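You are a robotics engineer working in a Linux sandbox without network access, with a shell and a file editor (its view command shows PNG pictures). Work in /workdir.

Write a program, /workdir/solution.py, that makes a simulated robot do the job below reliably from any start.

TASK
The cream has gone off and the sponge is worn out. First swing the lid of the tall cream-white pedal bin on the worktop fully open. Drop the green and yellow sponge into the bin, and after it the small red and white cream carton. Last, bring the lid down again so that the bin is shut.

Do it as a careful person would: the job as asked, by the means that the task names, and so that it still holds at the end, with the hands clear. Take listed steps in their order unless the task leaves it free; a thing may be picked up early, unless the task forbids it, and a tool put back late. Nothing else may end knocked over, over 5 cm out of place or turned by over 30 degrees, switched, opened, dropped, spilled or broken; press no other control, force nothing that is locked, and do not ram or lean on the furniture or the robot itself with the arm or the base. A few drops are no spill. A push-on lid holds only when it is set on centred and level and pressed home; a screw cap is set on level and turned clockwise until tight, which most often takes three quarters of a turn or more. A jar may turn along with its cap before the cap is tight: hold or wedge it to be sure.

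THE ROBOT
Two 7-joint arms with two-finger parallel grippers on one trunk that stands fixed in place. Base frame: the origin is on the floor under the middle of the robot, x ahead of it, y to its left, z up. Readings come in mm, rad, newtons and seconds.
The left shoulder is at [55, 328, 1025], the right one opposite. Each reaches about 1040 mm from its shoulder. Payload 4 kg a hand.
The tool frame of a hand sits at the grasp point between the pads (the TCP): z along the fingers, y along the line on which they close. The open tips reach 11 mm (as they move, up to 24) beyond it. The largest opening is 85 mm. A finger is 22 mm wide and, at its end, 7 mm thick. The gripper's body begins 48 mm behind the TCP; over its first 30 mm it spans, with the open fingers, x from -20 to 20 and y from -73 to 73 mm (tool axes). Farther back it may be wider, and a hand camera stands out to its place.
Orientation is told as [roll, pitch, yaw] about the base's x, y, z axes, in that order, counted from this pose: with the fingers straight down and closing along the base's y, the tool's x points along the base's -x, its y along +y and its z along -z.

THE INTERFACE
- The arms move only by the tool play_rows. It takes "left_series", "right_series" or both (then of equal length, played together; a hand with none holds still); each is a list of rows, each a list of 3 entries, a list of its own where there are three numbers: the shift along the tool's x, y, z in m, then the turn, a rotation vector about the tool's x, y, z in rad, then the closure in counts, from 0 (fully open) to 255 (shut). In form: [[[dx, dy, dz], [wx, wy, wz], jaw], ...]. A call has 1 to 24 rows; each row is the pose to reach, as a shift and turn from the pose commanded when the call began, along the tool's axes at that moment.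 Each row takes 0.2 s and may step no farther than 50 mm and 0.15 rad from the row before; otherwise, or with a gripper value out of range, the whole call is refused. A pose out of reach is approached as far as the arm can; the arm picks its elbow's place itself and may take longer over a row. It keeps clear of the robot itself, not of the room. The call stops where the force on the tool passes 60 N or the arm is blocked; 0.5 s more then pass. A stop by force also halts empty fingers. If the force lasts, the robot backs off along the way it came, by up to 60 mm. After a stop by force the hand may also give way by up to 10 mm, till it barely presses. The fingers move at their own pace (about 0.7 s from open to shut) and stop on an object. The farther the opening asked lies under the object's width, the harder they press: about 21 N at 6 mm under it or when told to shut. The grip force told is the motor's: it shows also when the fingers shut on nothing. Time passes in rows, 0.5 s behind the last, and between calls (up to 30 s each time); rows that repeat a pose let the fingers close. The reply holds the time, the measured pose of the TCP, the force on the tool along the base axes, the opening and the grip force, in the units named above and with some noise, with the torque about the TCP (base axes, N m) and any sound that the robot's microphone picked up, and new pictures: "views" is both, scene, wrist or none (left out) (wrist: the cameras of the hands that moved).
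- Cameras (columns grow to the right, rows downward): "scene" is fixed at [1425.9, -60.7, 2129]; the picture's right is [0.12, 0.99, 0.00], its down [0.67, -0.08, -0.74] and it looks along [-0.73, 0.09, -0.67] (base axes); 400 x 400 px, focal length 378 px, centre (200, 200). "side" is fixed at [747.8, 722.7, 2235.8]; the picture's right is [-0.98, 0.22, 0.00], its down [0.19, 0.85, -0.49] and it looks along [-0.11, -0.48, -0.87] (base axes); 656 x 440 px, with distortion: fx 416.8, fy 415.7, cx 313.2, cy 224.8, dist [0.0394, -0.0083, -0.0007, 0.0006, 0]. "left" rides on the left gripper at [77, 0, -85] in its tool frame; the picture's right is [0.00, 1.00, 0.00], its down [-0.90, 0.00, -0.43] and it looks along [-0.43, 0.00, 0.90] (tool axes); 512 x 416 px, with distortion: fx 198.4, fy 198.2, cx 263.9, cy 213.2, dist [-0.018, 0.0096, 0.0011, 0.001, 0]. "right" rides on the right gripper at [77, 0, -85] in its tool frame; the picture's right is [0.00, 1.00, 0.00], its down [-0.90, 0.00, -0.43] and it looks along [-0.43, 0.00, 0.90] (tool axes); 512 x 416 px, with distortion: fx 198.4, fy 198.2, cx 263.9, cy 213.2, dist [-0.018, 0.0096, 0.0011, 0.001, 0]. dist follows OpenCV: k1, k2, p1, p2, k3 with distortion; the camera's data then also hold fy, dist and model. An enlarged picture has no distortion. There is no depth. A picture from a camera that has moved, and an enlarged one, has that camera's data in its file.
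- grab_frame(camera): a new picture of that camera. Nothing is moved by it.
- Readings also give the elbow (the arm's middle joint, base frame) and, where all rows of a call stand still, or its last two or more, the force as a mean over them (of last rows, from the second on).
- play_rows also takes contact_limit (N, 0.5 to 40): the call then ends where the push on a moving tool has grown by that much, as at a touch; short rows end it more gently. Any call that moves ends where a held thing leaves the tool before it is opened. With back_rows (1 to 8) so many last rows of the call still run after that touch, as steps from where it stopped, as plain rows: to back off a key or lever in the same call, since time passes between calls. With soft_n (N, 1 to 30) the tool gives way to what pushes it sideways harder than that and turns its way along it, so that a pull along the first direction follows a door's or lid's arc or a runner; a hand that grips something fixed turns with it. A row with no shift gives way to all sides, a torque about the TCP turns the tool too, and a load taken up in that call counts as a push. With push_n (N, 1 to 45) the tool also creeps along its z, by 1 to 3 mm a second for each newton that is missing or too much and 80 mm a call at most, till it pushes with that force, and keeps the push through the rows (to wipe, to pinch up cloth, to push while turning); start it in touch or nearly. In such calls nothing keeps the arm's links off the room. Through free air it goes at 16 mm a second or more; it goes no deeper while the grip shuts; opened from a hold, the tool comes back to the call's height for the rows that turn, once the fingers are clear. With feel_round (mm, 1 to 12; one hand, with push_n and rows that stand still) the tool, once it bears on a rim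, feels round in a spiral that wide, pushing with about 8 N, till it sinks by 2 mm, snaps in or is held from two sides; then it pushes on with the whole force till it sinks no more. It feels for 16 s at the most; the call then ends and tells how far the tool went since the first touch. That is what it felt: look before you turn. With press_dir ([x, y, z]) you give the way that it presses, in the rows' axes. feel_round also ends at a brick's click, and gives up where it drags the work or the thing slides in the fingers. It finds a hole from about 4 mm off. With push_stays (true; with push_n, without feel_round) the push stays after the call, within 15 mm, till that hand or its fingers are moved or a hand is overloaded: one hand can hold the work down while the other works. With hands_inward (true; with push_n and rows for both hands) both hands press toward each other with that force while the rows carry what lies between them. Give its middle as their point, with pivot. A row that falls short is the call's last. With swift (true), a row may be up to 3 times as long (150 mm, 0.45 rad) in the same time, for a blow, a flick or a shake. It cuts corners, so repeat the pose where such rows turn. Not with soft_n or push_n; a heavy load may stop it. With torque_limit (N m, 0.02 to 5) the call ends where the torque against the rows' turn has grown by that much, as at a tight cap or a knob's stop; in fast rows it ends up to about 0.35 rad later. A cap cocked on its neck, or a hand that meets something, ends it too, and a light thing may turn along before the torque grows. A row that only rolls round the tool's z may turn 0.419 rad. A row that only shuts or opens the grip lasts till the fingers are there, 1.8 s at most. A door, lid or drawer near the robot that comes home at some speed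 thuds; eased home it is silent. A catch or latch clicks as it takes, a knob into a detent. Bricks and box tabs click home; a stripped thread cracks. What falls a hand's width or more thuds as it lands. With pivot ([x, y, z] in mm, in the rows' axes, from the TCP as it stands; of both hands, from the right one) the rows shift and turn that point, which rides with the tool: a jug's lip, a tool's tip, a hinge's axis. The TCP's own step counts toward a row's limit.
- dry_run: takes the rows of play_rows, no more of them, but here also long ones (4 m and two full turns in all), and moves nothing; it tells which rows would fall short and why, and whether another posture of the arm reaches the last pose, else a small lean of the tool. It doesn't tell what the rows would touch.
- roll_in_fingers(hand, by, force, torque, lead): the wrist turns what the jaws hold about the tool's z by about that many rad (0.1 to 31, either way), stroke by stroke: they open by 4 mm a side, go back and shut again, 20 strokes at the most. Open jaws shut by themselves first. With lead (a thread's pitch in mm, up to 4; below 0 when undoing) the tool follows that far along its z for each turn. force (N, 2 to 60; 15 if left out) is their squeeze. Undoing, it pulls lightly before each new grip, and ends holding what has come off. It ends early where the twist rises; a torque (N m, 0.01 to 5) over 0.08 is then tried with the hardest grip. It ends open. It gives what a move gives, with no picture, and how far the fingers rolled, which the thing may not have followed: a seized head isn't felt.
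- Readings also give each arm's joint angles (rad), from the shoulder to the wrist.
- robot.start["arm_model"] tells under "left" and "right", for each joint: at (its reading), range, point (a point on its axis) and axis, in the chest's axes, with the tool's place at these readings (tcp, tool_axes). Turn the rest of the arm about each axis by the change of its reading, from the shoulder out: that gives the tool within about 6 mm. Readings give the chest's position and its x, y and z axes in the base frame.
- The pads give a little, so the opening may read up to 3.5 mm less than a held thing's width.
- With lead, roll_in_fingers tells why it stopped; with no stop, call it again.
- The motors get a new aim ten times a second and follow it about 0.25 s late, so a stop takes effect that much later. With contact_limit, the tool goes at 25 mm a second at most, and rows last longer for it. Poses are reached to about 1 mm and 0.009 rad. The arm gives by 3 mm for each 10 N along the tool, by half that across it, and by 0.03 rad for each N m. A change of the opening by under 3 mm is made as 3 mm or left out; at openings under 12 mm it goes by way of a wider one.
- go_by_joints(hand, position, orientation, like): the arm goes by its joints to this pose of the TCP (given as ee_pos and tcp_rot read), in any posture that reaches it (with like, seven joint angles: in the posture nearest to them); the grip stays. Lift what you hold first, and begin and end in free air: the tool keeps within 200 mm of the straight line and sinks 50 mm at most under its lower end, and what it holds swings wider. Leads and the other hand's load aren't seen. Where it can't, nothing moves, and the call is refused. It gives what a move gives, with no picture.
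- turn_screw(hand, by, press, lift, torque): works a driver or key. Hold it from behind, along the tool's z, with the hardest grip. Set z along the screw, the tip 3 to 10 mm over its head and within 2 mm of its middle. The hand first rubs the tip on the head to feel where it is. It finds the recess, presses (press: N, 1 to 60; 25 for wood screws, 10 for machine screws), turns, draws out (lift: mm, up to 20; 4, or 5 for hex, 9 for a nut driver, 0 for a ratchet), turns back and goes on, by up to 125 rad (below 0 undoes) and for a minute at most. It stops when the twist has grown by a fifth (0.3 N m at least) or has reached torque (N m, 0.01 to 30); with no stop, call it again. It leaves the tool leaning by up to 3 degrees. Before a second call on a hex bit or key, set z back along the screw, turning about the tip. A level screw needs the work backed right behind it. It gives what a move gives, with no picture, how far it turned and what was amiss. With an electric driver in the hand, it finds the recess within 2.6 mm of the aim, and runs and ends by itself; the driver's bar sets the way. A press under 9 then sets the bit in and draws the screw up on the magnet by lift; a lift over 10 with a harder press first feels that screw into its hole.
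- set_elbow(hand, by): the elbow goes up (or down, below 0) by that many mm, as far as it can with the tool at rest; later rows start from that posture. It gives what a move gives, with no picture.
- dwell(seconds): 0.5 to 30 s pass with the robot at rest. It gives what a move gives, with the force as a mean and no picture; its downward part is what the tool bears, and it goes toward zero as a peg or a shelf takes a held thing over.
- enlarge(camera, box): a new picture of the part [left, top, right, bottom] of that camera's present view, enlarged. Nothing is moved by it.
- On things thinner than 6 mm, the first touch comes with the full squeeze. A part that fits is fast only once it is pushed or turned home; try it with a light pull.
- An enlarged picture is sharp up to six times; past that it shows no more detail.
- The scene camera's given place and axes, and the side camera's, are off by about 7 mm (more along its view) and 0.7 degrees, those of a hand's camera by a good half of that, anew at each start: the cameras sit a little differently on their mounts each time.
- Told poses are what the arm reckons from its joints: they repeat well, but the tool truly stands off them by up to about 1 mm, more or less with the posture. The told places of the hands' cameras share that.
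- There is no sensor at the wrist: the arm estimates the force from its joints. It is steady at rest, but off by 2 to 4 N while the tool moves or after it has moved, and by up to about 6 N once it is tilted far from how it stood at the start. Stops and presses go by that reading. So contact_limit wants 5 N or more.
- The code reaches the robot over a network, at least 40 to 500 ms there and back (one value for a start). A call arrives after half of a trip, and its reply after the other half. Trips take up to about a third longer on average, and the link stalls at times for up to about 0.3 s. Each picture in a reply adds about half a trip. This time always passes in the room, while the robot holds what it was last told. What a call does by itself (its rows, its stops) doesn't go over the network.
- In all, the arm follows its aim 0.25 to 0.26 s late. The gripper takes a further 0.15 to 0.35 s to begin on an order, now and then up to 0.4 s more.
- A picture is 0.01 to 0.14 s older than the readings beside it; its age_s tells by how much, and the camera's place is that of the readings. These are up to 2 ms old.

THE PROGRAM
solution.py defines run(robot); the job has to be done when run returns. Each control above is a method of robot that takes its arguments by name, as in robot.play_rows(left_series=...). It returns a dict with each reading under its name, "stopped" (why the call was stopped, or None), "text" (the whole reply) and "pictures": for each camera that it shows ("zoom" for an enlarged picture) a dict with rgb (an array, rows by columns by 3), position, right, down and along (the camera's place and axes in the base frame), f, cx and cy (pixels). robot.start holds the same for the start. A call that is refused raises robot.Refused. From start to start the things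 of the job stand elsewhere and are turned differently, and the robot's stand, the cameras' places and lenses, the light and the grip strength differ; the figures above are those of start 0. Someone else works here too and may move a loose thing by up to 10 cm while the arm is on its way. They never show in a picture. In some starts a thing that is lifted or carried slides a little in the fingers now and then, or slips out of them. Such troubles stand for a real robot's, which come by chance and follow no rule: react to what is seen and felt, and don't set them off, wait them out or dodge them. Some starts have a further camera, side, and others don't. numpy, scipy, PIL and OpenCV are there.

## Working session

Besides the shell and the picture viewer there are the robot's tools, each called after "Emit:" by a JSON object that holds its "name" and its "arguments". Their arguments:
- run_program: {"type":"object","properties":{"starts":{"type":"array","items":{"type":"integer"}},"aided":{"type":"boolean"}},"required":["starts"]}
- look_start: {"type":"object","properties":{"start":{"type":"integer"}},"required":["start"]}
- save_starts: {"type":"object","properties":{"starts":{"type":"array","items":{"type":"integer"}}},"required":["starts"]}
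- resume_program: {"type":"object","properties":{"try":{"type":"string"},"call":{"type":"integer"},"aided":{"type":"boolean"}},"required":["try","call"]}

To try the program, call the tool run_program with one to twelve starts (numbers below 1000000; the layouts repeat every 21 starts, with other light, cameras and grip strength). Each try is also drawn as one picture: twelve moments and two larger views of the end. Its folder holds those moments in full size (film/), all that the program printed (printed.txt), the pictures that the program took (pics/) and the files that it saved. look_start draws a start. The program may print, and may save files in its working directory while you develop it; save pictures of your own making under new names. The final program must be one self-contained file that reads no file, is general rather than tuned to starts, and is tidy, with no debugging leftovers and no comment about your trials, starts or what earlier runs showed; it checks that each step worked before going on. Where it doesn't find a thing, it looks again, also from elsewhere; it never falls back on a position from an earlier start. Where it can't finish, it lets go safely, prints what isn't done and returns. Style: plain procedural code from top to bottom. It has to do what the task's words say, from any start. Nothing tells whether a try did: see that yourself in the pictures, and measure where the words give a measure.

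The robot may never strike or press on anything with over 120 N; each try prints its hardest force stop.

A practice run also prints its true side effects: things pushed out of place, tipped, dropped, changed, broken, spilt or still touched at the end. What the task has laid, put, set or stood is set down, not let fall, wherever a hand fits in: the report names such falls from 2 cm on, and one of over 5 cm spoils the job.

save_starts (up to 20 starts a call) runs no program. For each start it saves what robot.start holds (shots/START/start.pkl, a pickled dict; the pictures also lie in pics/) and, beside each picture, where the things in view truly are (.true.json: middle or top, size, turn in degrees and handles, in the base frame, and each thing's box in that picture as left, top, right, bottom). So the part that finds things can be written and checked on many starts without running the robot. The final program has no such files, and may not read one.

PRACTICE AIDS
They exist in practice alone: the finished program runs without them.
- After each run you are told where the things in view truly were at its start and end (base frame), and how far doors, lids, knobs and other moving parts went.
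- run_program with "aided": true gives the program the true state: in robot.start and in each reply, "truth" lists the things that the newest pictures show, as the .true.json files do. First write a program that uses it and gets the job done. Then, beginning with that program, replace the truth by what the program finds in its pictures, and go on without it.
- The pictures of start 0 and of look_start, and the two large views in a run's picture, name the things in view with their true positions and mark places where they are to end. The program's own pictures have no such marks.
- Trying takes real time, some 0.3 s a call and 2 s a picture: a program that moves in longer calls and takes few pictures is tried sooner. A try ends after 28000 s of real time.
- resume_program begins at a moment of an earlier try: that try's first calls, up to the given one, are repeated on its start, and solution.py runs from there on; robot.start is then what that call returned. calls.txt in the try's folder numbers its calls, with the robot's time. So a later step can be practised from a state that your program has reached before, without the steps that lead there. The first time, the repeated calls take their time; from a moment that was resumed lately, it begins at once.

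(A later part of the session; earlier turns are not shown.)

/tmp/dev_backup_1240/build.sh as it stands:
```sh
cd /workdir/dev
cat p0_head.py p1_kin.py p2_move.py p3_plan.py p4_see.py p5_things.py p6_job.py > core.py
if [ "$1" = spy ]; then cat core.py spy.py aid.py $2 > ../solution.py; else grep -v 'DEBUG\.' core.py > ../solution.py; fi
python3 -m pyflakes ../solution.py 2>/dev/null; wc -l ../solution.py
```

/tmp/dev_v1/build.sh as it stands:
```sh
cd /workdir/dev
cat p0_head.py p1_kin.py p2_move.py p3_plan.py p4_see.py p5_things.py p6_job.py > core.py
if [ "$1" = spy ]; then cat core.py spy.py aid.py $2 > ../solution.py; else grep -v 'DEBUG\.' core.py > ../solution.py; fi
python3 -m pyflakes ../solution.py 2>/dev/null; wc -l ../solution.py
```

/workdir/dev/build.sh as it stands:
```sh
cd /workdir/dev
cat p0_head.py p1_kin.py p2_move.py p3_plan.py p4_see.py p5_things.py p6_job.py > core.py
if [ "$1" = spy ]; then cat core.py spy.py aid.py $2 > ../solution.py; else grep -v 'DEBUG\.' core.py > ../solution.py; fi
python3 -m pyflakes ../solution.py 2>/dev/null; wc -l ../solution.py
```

Emit:
{"name": "run_program", "arguments": {"starts": [129,130,131,132,133,134,135,136,137,150,155,156]}}

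```text
start 129: the program ran to its end; ended at 309 s after 132 calls; force stops 0; side effects: none; picture: runs/023_start129/film.png
truly, at the start (base frame, mm): pedal bin lid middle [466.0, 516.0, 1263.0], turned to -0.0 degrees (shut 0.0, open 94.0); sponge middle [122.0, 757.0, 916.0]; pedal bin middle [465.0, 516.0, 1072.0], turned 50.0 degrees; single cream carton middle [750.0, 286.0, 966.0], turned -55.0 degrees; pedal middle [579.0, 419.0, 939.0], turned to -0.0 degrees (shut 0.0, open 6.0); lid middle [750.0, 286.0, 1031.0], turned -55.0 degrees
truly, at the end (base frame, mm): pedal bin lid middle [466.0, 515.0, 1263.0], turned to -0.0 degrees (shut 0.0, open 94.0); sponge middle [477.0, 570.0, 940.0]; pedal bin middle [465.0, 516.0, 1072.0], turned 50.0 degrees; single cream carton middle [444.0, 449.0, 952.0], turned -11.0 degrees
truly, parts that move: pedal bin lid turns from 0 (shut) to 94 (open) degrees: -0 at the start, -0 to 94 on the way, -0 at the end; pedal turns from 0 (shut) to 6 (open) degrees: -0 at the start, -0 to -0 on the way, -0 at the end; top left drawer unit drawer slides from 0 (shut) to 475 (open) mm: 0 at the start, 0 to 0 on the way, 0 at the end; back left ring key slides from 0 (shut) to 2 (open) mm: -0 at the start, -0 to -0 on the way, -0 at the end; hob power key slides from 0 (shut) to 2 (open) mm: -0 at the start, -0 to -0 on the way, -0 at the end; front left ring key slides from 0 (shut) to 2 (open) mm: -0 at the start, -0 to -0 on the way, -0 at the end; middle ring key slides from 0 (shut) to 2 (open) mm: -0 at the start, -0 to -0 on the way, -0 at the end; second left drawer unit drawer slides from 0 (shut) to 475 (open) mm: 0 at the start, 0 to 0 on the way, 0 at the end
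The job is done.

start 130: the program ran to its end; ended at 210 s after 109 calls; force stops 0; side effects: none; picture: runs/023_start130/film.png
truly, at the start (base frame, mm): pedal bin lid middle [688.0, 24.0, 1263.0], turned to -0.0 degrees (shut 0.0, open 94.0); sponge middle [593.0, 315.0, 916.0]; pedal bin middle [688.0, 25.0, 1072.0], turned -2.0 degrees; single cream carton middle [502.0, -435.0, 966.0], turned 22.0 degrees; lid middle [502.0, -435.0, 1031.0], turned 21.0 degrees; pedal middle [683.0, -125.0, 939.0], turned to -0.0 degrees (shut 0.0, open 6.0); teaspoon middle [725.0, 270.0, 907.0], turned -96.0 degrees
truly, at the end (base frame, mm): pedal bin lid middle [687.0, 24.0, 1263.0], turned to -0.0 degrees (shut 0.0, open 94.0); sponge middle [749.0, 35.0, 954.0]; pedal bin middle [687.0, 25.0, 1072.0], turned -2.0 degrees; single cream carton middle [639.0, 52.0, 952.0], turned 117.0 degrees
truly, parts that move: pedal bin lid turns from 0 (shut) to 94 (open) degrees: -0 at the start, -0 to 94 on the way, -0 at the end; pedal turns from 0 (shut) to 6 (open) degrees: -0 at the start, -0 to -0 on the way, -0 at the end; middle ring key slides from 0 (shut) to 2 (open) mm: -0 at the start, -0 to -0 on the way, -0 at the end; right ring key slides from 0 (shut) to 2 (open) mm: -0 at the start, -0 to -0 on the way, -0 at the end; front left ring key slides from 0 (shut) to 2 (open) mm: -0 at the start, -0 to -0 on the way, -0 at the end; back left ring key slides from 0 (shut) to 2 (open) mm: -0 at the start, -0 to -0 on the way, -0 at the end; hob minus key slides from 0 (shut) to 2 (open) mm: -0 at the start, -0 to -0 on the way, -0 at the end; hob plus key slides from 0 (shut) to 2 (open) mm: -0 at the start, -0 to -0 on the way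, -0 at the end
The job is done.

start 131: the program ran to its end; ended at 213 s after 107 calls; force stops 0; side effects: none; picture: runs/023_start131/film.png
truly, at the start (base frame, mm): pedal bin lid middle [681.0, 25.0, 1263.0], turned to -0.0 degrees (shut 0.0, open 94.0); sponge middle [646.0, 305.0, 916.0]; pedal bin middle [681.0, 24.0, 1072.0], turned -179.0 degrees; single cream carton middle [610.0, -329.0, 966.0], turned -75.0 degrees; lid middle [610.0, -329.0, 1031.0], turned -75.0 degrees; pedal middle [679.0, 174.0, 939.0], turned to -0.0 degrees (shut 0.0, open 6.0)
truly, at the end (base frame, mm): pedal bin lid middle [680.0, 25.0, 1263.0], turned to -0.0 degrees (shut 0.0, open 94.0); sponge middle [744.0, 5.0, 988.0]; pedal bin middle [680.0, 24.0, 1072.0], turned -179.0 degrees; single cream carton middle [640.0, 0.0, 952.0], turned -94.0 degrees
truly, parts that move: pedal bin lid turns from 0 (shut) to 94 (open) degrees: -0 at the start, -0 to 94 on the way, -0 at the end; pedal turns from 0 (shut) to 6 (open) degrees: -0 at the start, -0 to -0 on the way, -0 at the end; top left drawer unit drawer slides from 0 (shut) to 475 (open) mm: 0 at the start, 0 to 0 on the way, 0 at the end; right ring key slides from 0 (shut) to 2 (open) mm: -0 at the start, -0 to -0 on the way, -0 at the end; hob minus key slides from 0 (shut) to 2 (open) mm: -0 at the start, -0 to -0 on the way, -0 at the end; middle ring key slides from 0 (shut) to 2 (open) mm: -0 at the start, -0 to -0 on the way, -0 at the end; second left drawer unit drawer slides from 0 (shut) to 475 (open) mm: 0 at the start, 0 to 0 on the way, 0 at the end; hob plus key slides from 0 (shut) to 2 (open) mm: -0 at the start, -0 to -0 on the way, -0 at the end
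The job is done.

start 132: the program ran to its end; ended at 263 s after 115 calls; force stops 0; side effects: none; picture: runs/023_start132/film.png
truly, at the start (base frame, mm): pedal bin lid middle [657.0, 60.0, 1263.0], turned to -0.0 degrees (shut 0.0, open 94.0); sponge middle [700.0, 576.0, 916.0]; pedal bin middle [657.0, 59.0, 1072.0], turned -170.0 degrees; single cream carton middle [683.0, -244.0, 966.0], turned -97.0 degrees; lid middle [683.0, -244.0, 1031.0], turned -97.0 degrees; pedal middle [630.0, 207.0, 939.0], turned to -0.0 degrees (shut 0.0, open 6.0)
truly, at the end (base frame, mm): pedal bin lid middle [659.0, 58.0, 1263.0], turned to -0.0 degrees (shut 0.0, open 94.0); sponge middle [702.0, 17.0, 940.0]; pedal bin middle [659.0, 57.0, 1072.0], turned -171.0 degrees; single cream carton middle [638.0, 119.0, 952.0], turned -166.0 degrees
truly, parts that move: pedal bin lid turns from 0 (shut) to 94 (open) degrees: -0 at the start, -0 to 94 on the way, -0 at the end; pedal turns from 0 (shut) to 6 (open) degrees: -0 at the start, -0 to -0 on the way, -0 at the end; top left drawer unit drawer slides from 0 (shut) to 475 (open) mm: 0 at the start, 0 to 0 on the way, 0 at the end; hob power key slides from 0 (shut) to 2 (open) mm: -0 at the start, -0 to -0 on the way, -0 at the end; back left ring key slides from 0 (shut) to 2 (open) mm: -0 at the start, -0 to -0 on the way, -0 at the end; front left ring key slides from 0 (shut) to 2 (open) mm: -0 at the start, -0 to -0 on the way, -0 at the end; middle ring key slides from 0 (shut) to 2 (open) mm: -0 at the start, -0 to -0 on the way, -0 at the end; right ring key slides from 0 (shut) to 2 (open) mm: -0 at the start, -0 to -0 on the way, -0 at the end
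The job is done.

start 133: the program ran to its end; ended at 253 s after 133 calls; force stops 0; side effects: none; picture: runs/023_start133/film.png
truly, at the start (base frame, mm): pedal bin lid middle [725.0, 63.0, 1263.0], turned to -0.0 degrees (shut 0.0, open 94.0); sponge middle [648.0, 508.0, 916.0]; pedal bin middle [725.0, 62.0, 1072.0], turned 171.0 degrees; single cream carton middle [531.0, -271.0, 966.0], turned -6.0 degrees; lid middle [531.0, -271.0, 1031.0], turned -6.0 degrees; pedal middle [748.0, 210.0, 939.0], turned to -0.0 degrees (shut 0.0, open 6.0)
truly, at the end (base frame, mm): pedal bin lid middle [725.0, 63.0, 1263.0], turned to -0.0 degrees (shut 0.0, open 94.0); sponge middle [789.0, 65.0, 940.0]; pedal bin middle [725.0, 62.0, 1072.0], turned 171.0 degrees; single cream carton middle [712.0, 114.0, 952.0], turned -135.0 degrees
truly, parts that move: pedal bin lid turns from 0 (shut) to 94 (open) degrees: -0 at the start, -0 to 94 on the way, -0 at the end; pedal turns from 0 (shut) to 6 (open) degrees: -0 at the start, -0 to -0 on the way, -0 at the end; hob minus key slides from 0 (shut) to 2 (open) mm: -0 at the start, -0 to -0 on the way, -0 at the end; right ring key slides from 0 (shut) to 2 (open) mm: -0 at the start, -0 to -0 on the way, -0 at the end; hob plus key slides from 0 (shut) to 2 (open) mm: -0 at the start, -0 to -0 on the way, -0 at the end; middle ring key slides from 0 (shut) to 2 (open) mm: -0 at the start, -0 to -0 on the way, -0 at the end; top left drawer unit drawer slides from 0 (shut) to 475 (open) mm: 0 at the start, 0 to 0 on the way, 0 at the end; front left ring key slides from 0 (shut) to 2 (open) mm: -0 at the start, -0 to -0 on the way, -0 at the end
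The job is done.

start 134: the program ran to its end; ended at 235 s after 128 calls; force stops 0; side effects: none; picture: runs/023_start134/film.png
truly, at the start (base frame, mm): pedal bin lid middle [495.0, 561.0, 1263.0], turned to -0.0 degrees (shut 0.0, open 94.0); sponge middle [130.0, 554.0, 916.0]; pedal bin middle [496.0, 562.0, 1072.0], turned -43.0 degrees; single cream carton middle [704.0, 101.0, 966.0], turned 79.0 degrees; teaspoon middle [286.0, 739.0, 907.0], turned -51.0 degrees; wooden spoon middle [297.0, 820.0, 908.0], turned -41.0 degrees; pedal middle [393.0, 453.0, 939.0], turned to -0.0 degrees (shut 0.0, open 6.0); right ring key middle [402.0, 890.0, 903.0], slid to -0.0 (shut 0.0, open 2.0); middle ring key middle [374.0, 919.0, 903.0], slid to -0.0 (shut 0.0, open 2.0); front left ring key middle [346.0, 947.0, 903.0], slid to -0.0 (shut 0.0, open 2.0); top left drawer unit drawer middle [104.0, 854.0, 779.0], slid to 0.0 (shut 0.0, open 475.0); hob plus key middle [473.0, 820.0, 903.0], slid to -0.0 (shut 0.0, open 2.0); back left ring key middle [317.0, 975.0, 903.0], slid to -0.0 (shut 0.0, open 2.0); hob power key middle [275.0, 1018.0, 903.0], slid to -0.0 (shut 0.0, open 2.0)
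truly, at the end (base frame, mm): pedal bin lid middle [494.0, 561.0, 1263.0], turned to -0.0 degrees (shut 0.0, open 94.0); sponge middle [532.0, 609.0, 940.0]; pedal bin middle [495.0, 562.0, 1072.0], turned -43.0 degrees; single cream carton middle [451.0, 534.0, 952.0], turned 155.0 degrees; pedal middle [392.0, 452.0, 939.0], turned to -0.0 degrees (shut 0.0, open 6.0); lid middle [394.0, 565.0, 951.0], turned 155.0 degrees
truly, parts that move: pedal bin lid turns from 0 (shut) to 94 (open) degrees: -0 at the start, -0 to 94 on the way, -0 at the end; pedal turns from 0 (shut) to 6 (open) degrees: -0 at the start, -0 to -0 on the way, -0 at the end; right ring key slides from 0 (shut) to 2 (open) mm: -0 at the start, -0 to -0 on the way, -0 at the end; middle ring key slides from 0 (shut) to 2 (open) mm: -0 at the start, -0 to -0 on the way, -0 at the end; front left ring key slides from 0 (shut) to 2 (open) mm: -0 at the start, -0 to -0 on the way, -0 at the end; top left drawer unit drawer slides from 0 (shut) to 475 (open) mm: 0 at the start, 0 to 0 on the way, 0 at the end; hob plus key slides from 0 (shut) to 2 (open) mm: -0 at the start, -0 to -0 on the way, -0 at the end; back left ring key slides from 0 (shut) to 2 (open) mm: -0 at the start, -0 to -0 on the way, -0 at the end
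The job is done.

start 135: the program ran to its end; ended at 232 s after 120 calls; force stops 0; side effects: none; picture: runs/023_start135/film.png
truly, at the start (base frame, mm): pedal bin lid middle [572.0, -472.0, 1263.0], turned to -0.0 degrees (shut 0.0, open 94.0); sponge middle [768.0, -147.0, 916.0]; pedal bin middle [573.0, -472.0, 1072.0], turned -129.0 degrees; single cream carton middle [296.0, -536.0, 966.0], turned -132.0 degrees; lid middle [296.0, -536.0, 1031.0], turned -132.0 degrees; medium steel bowl middle [452.0, -780.0, 952.0], turned -135.0 degrees; vanilla batter middle [450.0, -784.0, 916.0]
truly, at the end (base frame, mm): pedal bin lid middle [571.0, -471.0, 1263.0], turned to -0.0 degrees (shut 0.0, open 94.0); sponge middle [619.0, -454.0, 940.0]; pedal bin middle [572.0, -472.0, 1072.0], turned -129.0 degrees; single cream carton middle [541.0, -470.0, 952.0], turned 161.0 degrees; pedal middle [456.0, -376.0, 939.0], turned to -0.0 degrees (shut 0.0, open 6.0); lid middle [562.0, -409.0, 951.0], turned 161.0 degrees
truly, parts that move: pedal bin lid turns from 0 (shut) to 94 (open) degrees: -0 at the start, -0 to 94 on the way, -0 at the end; pedal turns from 0 (shut) to 6 (open) degrees: -0 at the start, -0 to -0 on the way, -0 at the end; top left drawer unit drawer slides from 0 (shut) to 475 (open) mm: 0 at the start, 0 to 0 on the way, 0 at the end; front left ring key slides from 0 (shut) to 2 (open) mm: -0 at the start, -0 to -0 on the way, -0 at the end; middle ring key slides from 0 (shut) to 2 (open) mm: -0 at the start, -0 to -0 on the way, -0 at the end; back left ring key slides from 0 (shut) to 2 (open) mm: -0 at the start, -0 to -0 on the way, -0 at the end; right ring key slides from 0 (shut) to 2 (open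) mm: -0 at the start, -0 to -0 on the way, -0 at the end; hob power key slides from 0 (shut) to 2 (open) mm: -0 at the start, -0 to -0 on the way, -0 at the end
The job is done.

start 136: the program ran to its end; ended at 216 s after 111 calls; force stops 0; side effects: none; picture: runs/023_start136/film.png
truly, at the start (base frame, mm): pedal bin lid middle [650.0, 41.0, 1263.0], turned to -0.0 degrees (shut 0.0, open 94.0); sponge middle [603.0, 375.0, 916.0]; pedal bin middle [650.0, 40.0, 1072.0], turned -180.0 degrees; single cream carton middle [466.0, -102.0, 966.0], turned 167.0 degrees; lid middle [466.0, -102.0, 1031.0], turned 167.0 degrees; pedal middle [650.0, 190.0, 939.0], turned to -0.0 degrees (shut 0.0, open 6.0); teaspoon middle [725.0, 320.0, 907.0], turned -96.0 degrees
truly, at the end (base frame, mm): pedal bin lid middle [650.0, 41.0, 1263.0], turned to -0.0 degrees (shut 0.0, open 94.0); sponge middle [693.0, 34.0, 957.0]; pedal bin middle [650.0, 40.0, 1072.0], turned -180.0 degrees; single cream carton middle [622.0, -18.0, 952.0], turned 69.0 degrees
truly, parts that move: pedal bin lid turns from 0 (shut) to 94 (open) degrees: -0 at the start, -0 to 94 on the way, -0 at the end; pedal turns from 0 (shut) to 6 (open) degrees: -0 at the start, -0 to -0 on the way, -0 at the end; top left drawer unit drawer slides from 0 (shut) to 475 (open) mm: 0 at the start, 0 to 0 on the way, 0 at the end; middle ring key slides from 0 (shut) to 2 (open) mm: -0 at the start, -0 to -0 on the way, -0 at the end; right ring key slides from 0 (shut) to 2 (open) mm: -0 at the start, -0 to -0 on the way, -0 at the end; front left ring key slides from 0 (shut) to 2 (open) mm: -0 at the start, -0 to -0 on the way, -0 at the end; back left ring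 key slides from 0 (shut) to 2 (open) mm: -0 at the start, -0 to -0 on the way, -0 at the end; hob minus key slides from 0 (shut) to 2 (open) mm: -0 at the start, -0 to -0 on the way, -0 at the end
The job is done.

start 137: the program ran to its end; ended at 227 s after 105 calls; force stops 0; side effects: none; picture: runs/023_start137/film.png
truly, at the start (base frame, mm): pedal bin lid middle [630.0, 60.0, 1263.0], turned to -0.0 degrees (shut 0.0, open 94.0); sponge middle [557.0, 394.0, 916.0]; pedal bin middle [630.0, 61.0, 1072.0], turned 2.0 degrees; single cream carton middle [593.0, -366.0, 966.0], turned 132.0 degrees; lid middle [593.0, -366.0, 1031.0], turned 132.0 degrees; pedal middle [636.0, -89.0, 939.0], turned to -0.0 degrees (shut 0.0, open 6.0)
truly, at the end (base frame, mm): pedal bin lid middle [630.0, 60.0, 1263.0], turned to -0.0 degrees (shut 0.0, open 94.0); sponge middle [696.0, 75.0, 953.0]; pedal bin middle [629.0, 61.0, 1072.0], turned 2.0 degrees; single cream carton middle [583.0, 57.0, 952.0], turned 106.0 degrees
truly, parts that move: pedal bin lid turns from 0 (shut) to 94 (open) degrees: -0 at the start, -0 to 94 on the way, -0 at the end; pedal turns from 0 (shut) to 6 (open) degrees: -0 at the start, -0 to -0 on the way, -0 at the end; top left drawer unit drawer slides from 0 (shut) to 475 (open) mm: 0 at the start, 0 to 0 on the way, 0 at the end; middle ring key slides from 0 (shut) to 2 (open) mm: -0 at the start, -0 to -0 on the way, -0 at the end; second left drawer unit drawer slides from 0 (shut) to 475 (open) mm: 0 at the start, 0 to 0 on the way, 0 at the end; front left ring key slides from 0 (shut) to 2 (open) mm: -0 at the start, -0 to -0 on the way, -0 at the end; right ring key slides from 0 (shut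) to 2 (open) mm: -0 at the start, -0 to -0 on the way, -0 at the end; back left ring key slides from 0 (shut) to 2 (open) mm: -0 at the start, -0 to -0 on the way, -0 at the end
The job is done.

start 150: the program ran to its end; ended at 449 s after 215 calls; force stops 0; side effects: none; picture: runs/023_start150/film.png
truly, at the start (base frame, mm): pedal bin lid middle [466.0, 516.0, 1263.0], turned to -0.0 degrees (shut 0.0, open 94.0); sponge middle [122.0, 757.0, 916.0]; pedal bin middle [465.0, 516.0, 1072.0], turned 50.0 degrees; single cream carton middle [750.0, 286.0, 966.0], turned -55.0 degrees; pedal middle [579.0, 419.0, 939.0], turned to -0.0 degrees (shut 0.0, open 6.0); lid middle [750.0, 286.0, 1031.0], turned -55.0 degrees
truly, at the end (base frame, mm): pedal bin lid middle [466.0, 514.0, 1263.0], turned to -0.0 degrees (shut 0.0, open 94.0); pedal bin middle [465.0, 514.0, 1072.0], turned 50.0 degrees
truly, parts that move: pedal bin lid turns from 0 (shut) to 94 (open) degrees: -0 at the start, -0 to 94 on the way, -0 at the end; pedal turns from 0 (shut) to 6 (open) degrees: -0 at the start, -0 to -0 on the way, -0 at the end; top left drawer unit drawer slides from 0 (shut) to 475 (open) mm: 0 at the start, 0 to 0 on the way, 0 at the end; hob power key slides from 0 (shut) to 2 (open) mm: -0 at the start, -0 to -0 on the way, -0 at the end; back left ring key slides from 0 (shut) to 2 (open) mm: -0 at the start, -0 to -0 on the way, -0 at the end; front left ring key slides from 0 (shut) to 2 (open) mm: -0 at the start, -0 to -0 on the way, -0 at the end; middle ring key slides from 0 (shut) to 2 (open) mm: -0 at the start, -0 to -0 on the way, -0 at the end; second left drawer unit drawer slides from 0 (shut) to 475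 (open) mm: 0 at the start, 0 to 0 on the way, 0 at the end
The job is done.

start 155: the program ran to its end; ended at 362 s after 155 calls; force stops 0; side effects: none; picture: runs/023_start155/film.png
truly, at the start (base frame, mm): pedal bin lid middle [495.0, 561.0, 1263.0], turned to -0.0 degrees (shut 0.0, open 94.0); sponge middle [130.0, 554.0, 916.0]; pedal bin middle [496.0, 562.0, 1072.0], turned -43.0 degrees; single cream carton middle [704.0, 101.0, 966.0], turned 79.0 degrees; teaspoon middle [286.0, 739.0, 907.0], turned -51.0 degrees; wooden spoon middle [297.0, 820.0, 908.0], turned -41.0 degrees; pedal middle [393.0, 453.0, 939.0], turned to -0.0 degrees (shut 0.0, open 6.0); right ring key middle [402.0, 890.0, 903.0], slid to -0.0 (shut 0.0, open 2.0); middle ring key middle [374.0, 919.0, 903.0], slid to -0.0 (shut 0.0, open 2.0); hob minus key middle [445.0, 848.0, 903.0], slid to -0.0 (shut 0.0, open 2.0); front left ring key middle [346.0, 947.0, 903.0], slid to -0.0 (shut 0.0, open 2.0); hob plus key middle [473.0, 820.0, 903.0], slid to -0.0 (shut 0.0, open 2.0); back left ring key middle [317.0, 975.0, 903.0], slid to -0.0 (shut 0.0, open 2.0); hob power key middle [275.0, 1018.0, 903.0], slid to -0.0 (shut 0.0, open 2.0)
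truly, at the end (base frame, mm): pedal bin lid middle [494.0, 561.0, 1263.0], turned to -0.0 degrees (shut 0.0, open 94.0); sponge middle [522.0, 598.0, 940.0]; pedal bin middle [495.0, 562.0, 1072.0], turned -43.0 degrees; single cream carton middle [481.0, 515.0, 952.0], turned 179.0 degrees; pedal middle [392.0, 452.0, 939.0], turned to -0.0 degrees (shut 0.0, open 6.0); lid middle [416.0, 519.0, 951.0], turned -180.0 degrees
truly, parts that move: pedal bin lid turns from 0 (shut) to 94 (open) degrees: -0 at the start, -0 to 94 on the way, -0 at the end; pedal turns from 0 (shut) to 6 (open) degrees: -0 at the start, -0 to -0 on the way, -0 at the end; right ring key slides from 0 (shut) to 2 (open) mm: -0 at the start, -0 to -0 on the way, -0 at the end; middle ring key slides from 0 (shut) to 2 (open) mm: -0 at the start, -0 to -0 on the way, -0 at the end; hob minus key slides from 0 (shut) to 2 (open) mm: -0 at the start, -0 to -0 on the way, -0 at the end; front left ring key slides from 0 (shut) to 2 (open) mm: -0 at the start, -0 to -0 on the way, -0 at the end; hob plus key slides from 0 (shut) to 2 (open) mm: -0 at the start, -0 to -0 on the way, -0 at the end; back left ring key slides from 0 (shut) to 2 (open) mm: -0 at the start, -0 to -0 on the way, -0 at the end
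The job is done.

start 156: the program ran to its end; ended at 240 s after 132 calls; force stops 0; side effects: none; picture: runs/023_start156/film.png
truly, at the start (base frame, mm): pedal bin lid middle [572.0, -472.0, 1263.0], turned to -0.0 degrees (shut 0.0, open 94.0); sponge middle [768.0, -147.0, 916.0]; pedal bin middle [573.0, -472.0, 1072.0], turned -129.0 degrees; single cream carton middle [296.0, -536.0, 966.0], turned -132.0 degrees; lid middle [296.0, -536.0, 1031.0], turned -132.0 degrees; medium steel bowl middle [452.0, -780.0, 952.0], turned -135.0 degrees; vanilla batter middle [450.0, -784.0, 916.0]; pedal middle [457.0, -377.0, 939.0], turned to -0.0 degrees (shut 0.0, open 6.0)
truly, at the end (base frame, mm): pedal bin lid middle [572.0, -471.0, 1263.0], turned to -0.0 degrees (shut 0.0, open 94.0); sponge middle [561.0, -549.0, 957.0]; pedal bin middle [573.0, -472.0, 1072.0], turned -130.0 degrees; single cream carton middle [560.0, -431.0, 952.0], turned -119.0 degrees; pedal middle [457.0, -377.0, 939.0], turned to -0.0 degrees (shut 0.0, open 6.0); lid middle [504.0, -400.0, 951.0], turned -119.0 degrees
truly, parts that move: pedal bin lid turns from 0 (shut) to 94 (open) degrees: -0 at the start, -0 to 94 on the way, -0 at the end; pedal turns from 0 (shut) to 6 (open) degrees: -0 at the start, -0 to -0 on the way, -0 at the end; top left drawer unit drawer slides from 0 (shut) to 475 (open) mm: 0 at the start, 0 to 0 on the way, 0 at the end; front left ring key slides from 0 (shut) to 2 (open) mm: -0 at the start, -0 to -0 on the way, -0 at the end; middle ring key slides from 0 (shut) to 2 (open) mm: -0 at the start, -0 to -0 on the way, -0 at the end; back left ring key slides from 0 (shut) to 2 (open) mm: -0 at the start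, -0 to -0 on the way, -0 at the end; right ring key slides from 0 (shut) to 2 (open) mm: -0 at the start, -0 to -0 on the way, -0 at the end; hob power key slides from 0 (shut) to 2 (open) mm: -0 at the start, -0 to -0 on the way, -0 at the end
The job is done.
```

View /workdir/runs/023_start150/film.png

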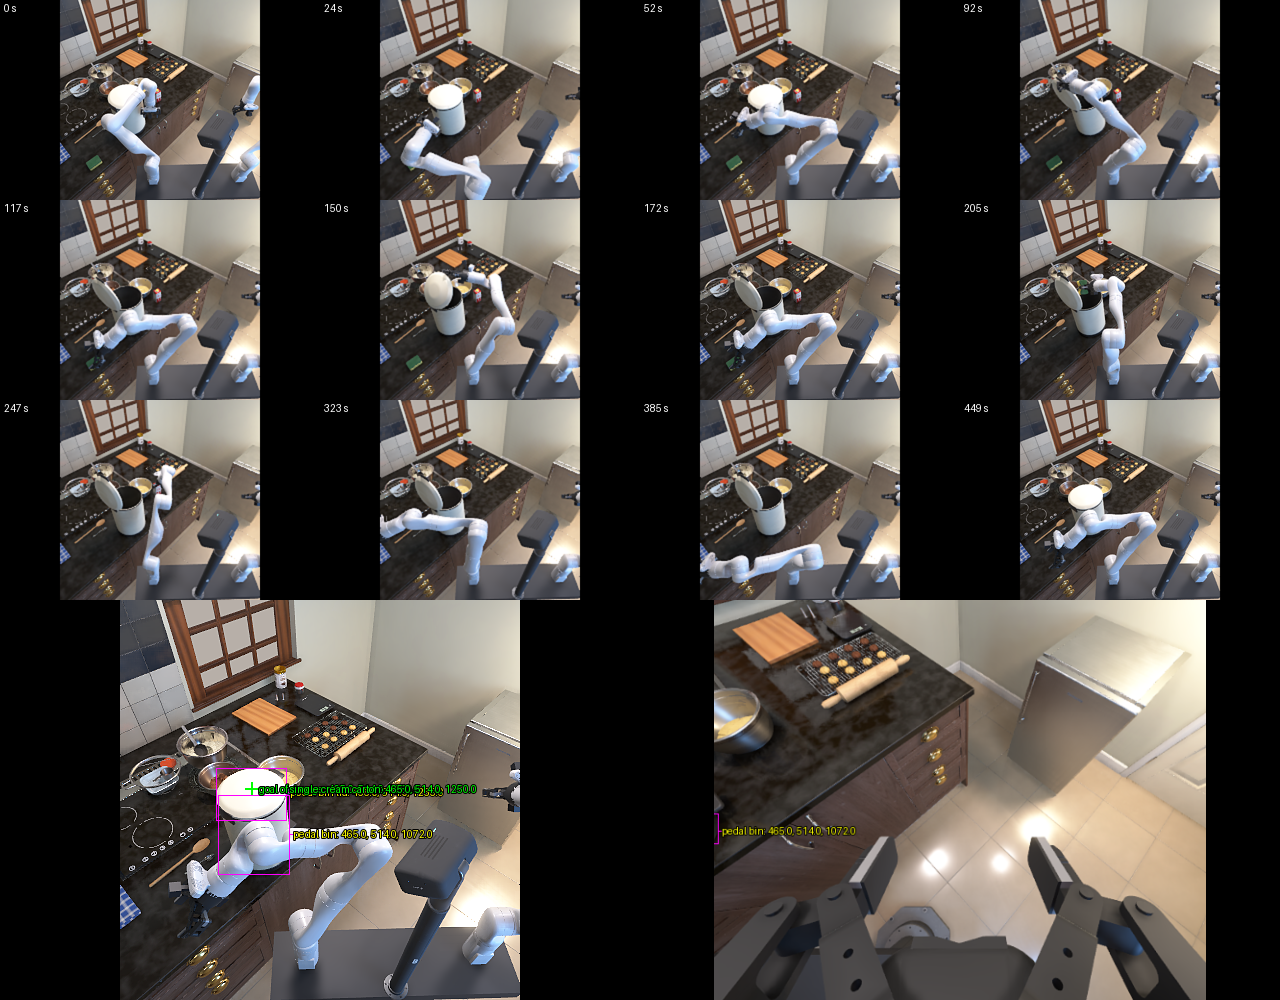

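```bash
cd /workdir/runs; cat > /workdir/dev/seq.py <<'EOF'
import sys,glob
C={'play_rows':'p','grab_frame':'g','go_by_joints':'j','enlarge':'E'}
for d in sorted(glob.glob('/workdir/runs/'+sys.argv[1])):
    print(d.split('/')[-1][4:],''.join(C[l.split()[3]] for l in open(d+'/calls.txt') if l.strip()))
EOF
python3 /workdir/dev/seq.py '02[23]_*'; ls 023_start150/pics | grep png | sed 's/.png//' | tr '\n' ' '
```

```text
start117 ppggggpjjjjgEppjjjjgEjjppjjpggggpppppggggppjjggggpgpgpppppggggpgEjggggpgpgppppggggpgEjpjpjpggggpppppggggppjj
start118 ppggggpjjjjgEjjpjjjjgEppjjpggggpppppggggppjjggggjjgpgpppppggggpgEpggggjgpgpppppggggpgEpjjppgEpggggpgppgppgppgppgppjjpggggpppppggggjppjj
start119 ppggggpjjjjgEjjpjjjgEjjjpjjpggggpppppggggppjggggjpgpgpppppggggpgEpjjpgEpggggjgpgppppggggpgEppgEppjpggggpppppggggppjj
start120 ppggggpjjjjgEjjpjjjgEjjjpjjpggggpppppggggppjggggjjgpgpppppggggpgEpjggggpgpgpppppggggpgEpjjppjpggggpppppggggppjj
start121 ppggggpjjjjgEjjpjjjjgEppjjpggggpppppggggppjggggjgpgppppggggpgEpjggggjgpgpppppggggpgEpjpgEpggggpgppgppgppgppgppjpggggpppppggggppjj
start122 ppggggpjjjjgEjpjjjgEjjjpjjpggggpppppggggppggggpgpgpppppggggpgEpjggggjgpgpppppggggpgEjjppggggpppppggggppjj
start123 ppggggpjjjjgEjjpjjjjgEjjppjjjjpggggpppppggggppjjggggpgpgppppggggpgppjjgEjjggggjgpgpppppggggpgEpjjpgEpggggpgppgppgpjgjjgjpjpggggpppppggggpjppjj
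start124 ppggggpjjjjgEjjppgEjpjjpggggpppppggggppjggggjpgpgpppppggggpgEpjjppgEpggggpgpgppppggggpgEppjpggggpppppggggppjj
start125 ppggggpjjjjgEjpjjjjgEjjppjjjggggpppppggggppjjjjpggggpgpgppppggggpgEpjggggpgpgpppppggggpgEpjjppgEpppjjjpggggpppppggggppjjp
start126 ppggggpjjjjgEjjpjjjgEjjjpjjpggggpppppggggppjggggjjgpgpppppggggpgEpjjjjjpggggpgpgpppppggggpgEjjjgEjjpjpggggpppppggggppjj
start127 ppggggpjjjjgEjjpjjjgEjjjpjjjpggggpppppggggppjjggggpgpgpppppggggpgEjjggggpgpgpppppggggpgEppjjjpggggpppppggggppjjjp
start128 ppggggpjjjjgEjjpjjjjgEjppjjjpggggpppppggggppjjggggpgpgppppggggpgEjggggpgpgpppppggggpgEpjjppgEppjjpggggpppppggggjppjjjp
start129 ppggggjjjgEjjpjjgEpppjpjggggpppppggggppjjpggggpjgpgpppppggggpgEpjjpggggpjjjjpgpgppppggggpgEpjjppjjjjpgEpjjjjpppjjpggggpppppggggppjjp
start130 ppggggpjjjjgEjjpjjjjgEppjjpggggpppppggggppjggggjgpgpppppggggpgEpjjggggjjgpgppppggggpgEpjjpjpggggpppppggggppjj
start131 ppggggpjjjjgEjjpjjjjgEppjjpggggpppppggggppjggggjjgpgppppggggpgEjggggjgpgpppppggggpgEpjppjpggggpppppggggppjj
start132 ppggggpjjjjgEppjjjjgEjjpjjpggggpppppggggppjggggjjgpgpppppggggpgEpggggjgpgpppppggggpgEpjjppgEppjpggggpppppggggpjppjj
start133 ppggggpjjjjgEjjpjjjjgEjjpjjpggggpppppggggppjggggjgpgppppggggpgEpggggjgpgppppggggpgEpjjjppgEpggggpgppgppgppgppgppjjpggggpppppggggppjjp
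start134 ppggggpjjgEpjjpjpgEppjjpjppjjpggggpppppggggppjjjggggpgpgppppggggpgEpggggjgpgppppggggpgEppgEppjppjpppjpjjpggggpppppggggppjjj
start135 ppggggjjgEjjpjjjgEjjppjjpjpppjjpggggpppppggggppjjjggggjjgpgppppggggpgEpggggpgpgppppggggpgEppppppjjpggggpppppggggppjjj
start136 ppggggpjjjjgEjjppgEjppjjjjjpggggpppppggggppjjggggjgpgppppggggpgEpggggjjgpgppppggggpgEpjjppjpggggpppppggggpjppjj
start137 ppggggpjjjjgEjpjjjgEjpjjpggggpppppggggpjpggggpgpgpppppggggpgEpjjpggggjgpgppppggggpgEppjpggggpppppggggppjj
start150 ppggggjjpjgEjjjjjjpjjgEjjpjjjpggggpppppggggppjppjgEjjpjjgEjjppjjppppppggggppjjpggggpjgpgpppppggggpgEpjjjjpggggpjjpgpgppppppppjjjjpggggpjjjpgpgppppggggpgEpjjjjjppjjjgEjjjjpppjpggggppjjppjjpgEpjjppgEpppjppppppggggppjp
start155 ppggggpjjgEpjjpjpgEppjjpjppjjpggggpppppggggppjjjggggpjjpgpgppppggggpgEjggggjgpgppppggggpgEppgEpggggpgppjjjjgjjjpjjgjjpjjpgpjjppgppjjjpggggpppppggggppjjj
start156 ppggggjjgEjjpjjjgEjjppjjpjpppppjjpjppppjjpggggpppppggggppjjjggggpjjgpgppppggggpgEjggggpgpgppppggggpgEpppggggpppppggggppjjjj
000_left 000_right 000_scene 000_side 004_scene 005_right 006_left 007_side 014_left 015_zoom 028_right 029_zoom 040_scene 041_right 042_left 043_side 052_scene 053_right 054_left 055_side 064_left 065_zoom 072_right 073_zoom 091_scene 092_right 093_left 094_side 101_scene 102_right 103_left 104_side 108_left 110_left 118_scene 119_right 120_left 121_side 123_left 124_zoom 132_scene 133_right 134_left 135_side 141_left 143_left 159_scene 160_right 161_left 162_side 169_left 171_left 177_scene 178_right 179_left 180_side 182_left 183_zoom 196_left 197_zoom 209_scene 210_right 211_left 212_side 223_left 224_zoom 230_right 231_zoom 244_scene 245_right 246_left 247_side 
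```

```bash
cd /workdir/runs/023_start150; ls film; python3 -c "
from PIL import Image, ImageDraw
names=['film/03_92s','pics/052_scene','pics/054_left','pics/055_side','film/04_117s','pics/065_zoom','pics/073_zoom','film/05_150s','pics/093_left','pics/124_zoom','pics/183_zoom','pics/197_zoom']
W,H=400,340
m=Image.new('RGB',(4*W,3*H))
for k,n in enumerate(names):
    im=Image.open(n+'.png').convert('RGB').resize((W,H)); ImageDraw.Draw(im).text((5,5),n,fill='yellow'); m.paste(im,((k%4)*W,(k//4)*H))
m.save('/tmp/m150.png')
"; sed -n '34,78p' calls.txt | tr '\n' ';' | sed 's/ s / /g; s/play_rows/p/g; s/grab_frame/g/g; s/go_by_joints/j/g'
```

```text
00_0s.png
01_24s.png
02_52s.png
03_92s.png
04_117s.png
05_150s.png
06_172s.png
07_205s.png
08_247s.png
09_323s.png
10_385s.png
11_449s.png
34 72.6 g;35 77.8 p;36 83.2 p;37 86.8 p;38 92.0 p;39 93.9 p;40 94.0 g;41 94.1 g;42 94.3 g;43 94.5 g;44 96.2 p;45 97.7 p;46 100.9 j;47 102.5 p;48 105.4 p;49 109.0 j;50 109.1 g;51 109.3 enlarge;52 112.1 j;53 114.6 j;54 116.6 p;55 119.3 j;56 121.6 j;57 121.7 g;58 121.9 enlarge;59 124.6 j;60 126.9 j;61 132.8 p;62 135.1 p;63 137.4 j;64 139.8 j;65 141.0 p;66 144.6 p;67 150.0 p;68 153.7 p;69 158.4 p;70 160.4 p;71 160.5 g;72 160.7 g;73 160.8 g;74 161.0 g;75 162.8 p;76 164.8 p;77 167.5 j;78 170.4 j;
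```

View /tmp/m150.png

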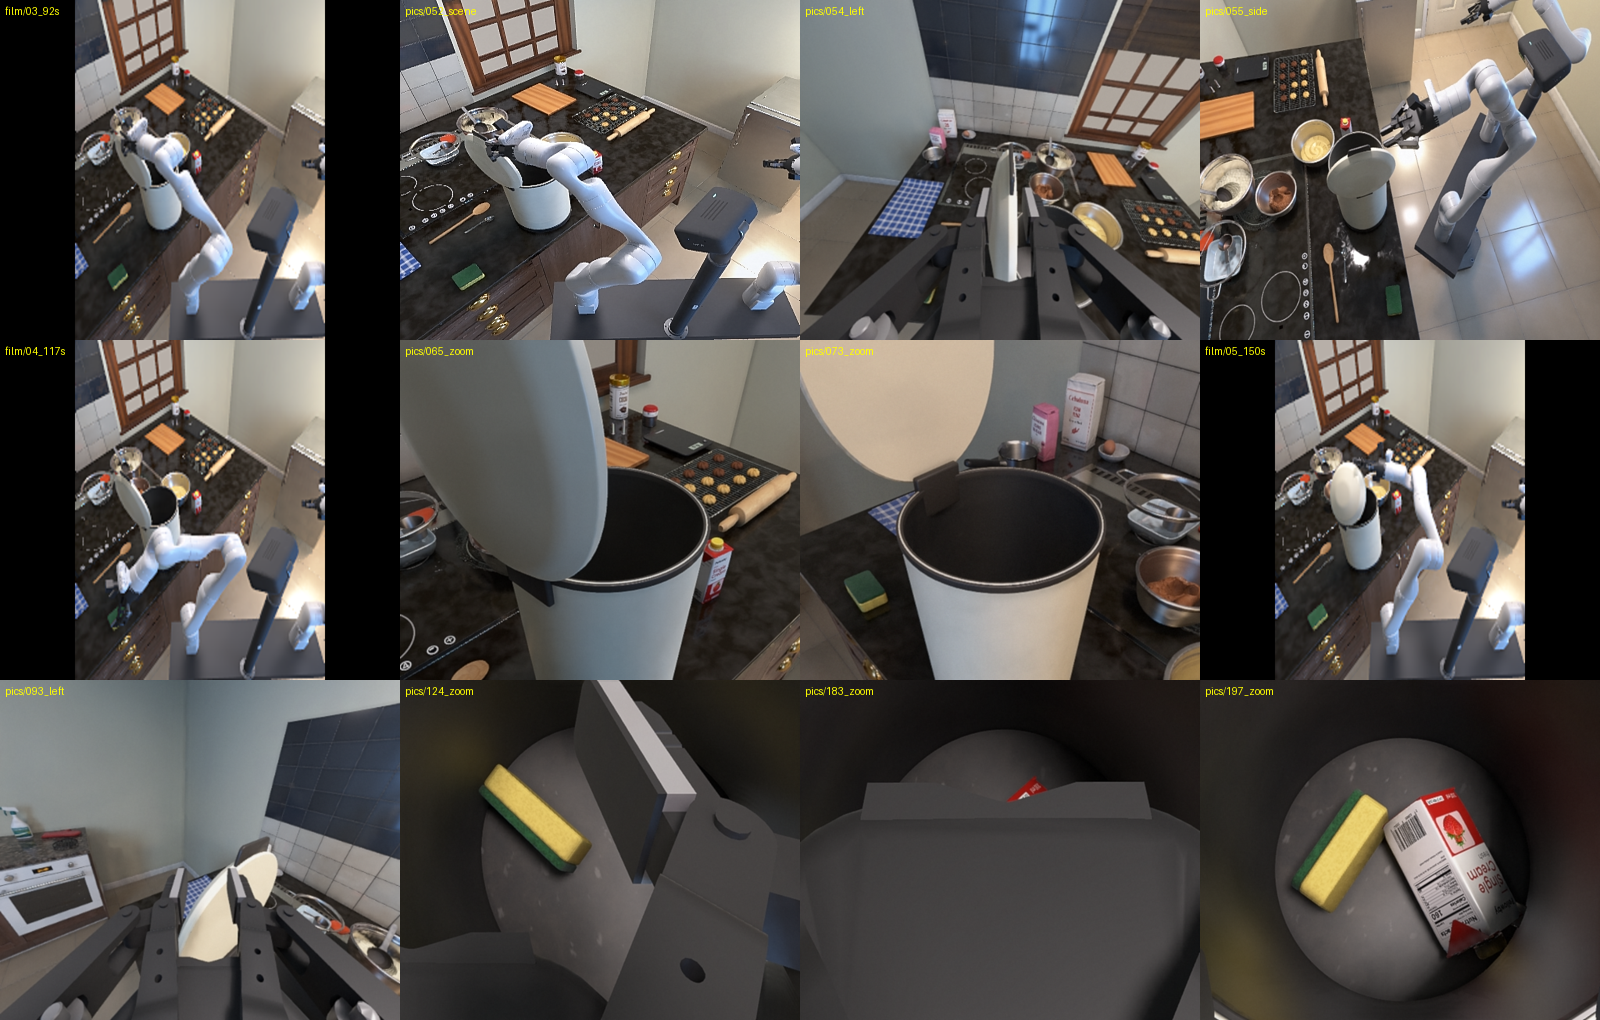

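```bash
cd /workdir/dev; bash build.sh spy
```

```text
1590 ../solution.py
```

Emit:
{"name": "run_program", "arguments": {"starts": [150], "aided": true}}

```text
start 150: the program ran to its end; ended at 418 s after 198 calls; force stops 0; side effects: none; picture: runs/024_start150/film.png
truly, at the start (base frame, mm): pedal bin lid middle [466.0, 516.0, 1263.0], turned to -0.0 degrees (shut 0.0, open 94.0); sponge middle [122.0, 757.0, 916.0]; pedal bin middle [465.0, 516.0, 1072.0], turned 50.0 degrees; single cream carton middle [750.0, 286.0, 966.0], turned -55.0 degrees; pedal middle [579.0, 419.0, 939.0], turned to -0.0 degrees (shut 0.0, open 6.0); lid middle [750.0, 286.0, 1031.0], turned -55.0 degrees
truly, at the end (base frame, mm): pedal bin lid middle [465.0, 515.0, 1263.0], turned to -0.0 degrees (shut 0.0, open 94.0); pedal bin middle [465.0, 516.0, 1072.0], turned 49.0 degrees
truly, parts that move: pedal bin lid turns from 0 (shut) to 94 (open) degrees: -0 at the start, -0 to 94 on the way, -0 at the end; pedal turns from 0 (shut) to 6 (open) degrees: -0 at the start, -0 to -0 on the way, -0 at the end; top left drawer unit drawer slides from 0 (shut) to 475 (open) mm: 0 at the start, 0 to 0 on the way, 0 at the end; back left ring key slides from 0 (shut) to 2 (open) mm: -0 at the start, -0 to -0 on the way, -0 at the end; front left ring key slides from 0 (shut) to 2 (open) mm: -0 at the start, -0 to -0 on the way, -0 at the end; middle ring key slides from 0 (shut) to 2 (open) mm: -0 at the start, -0 to -0 on the way, -0 at the end; hob power key slides from 0 (shut) to 2 (open) mm: -0 at the start, -0 to -0 on the way, -0 at the end; right ring key slides from 0 (shut) to 2 (open) mm: -0 at the start, -0 to -0 on the way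, -0 at the end
The job is done.
```

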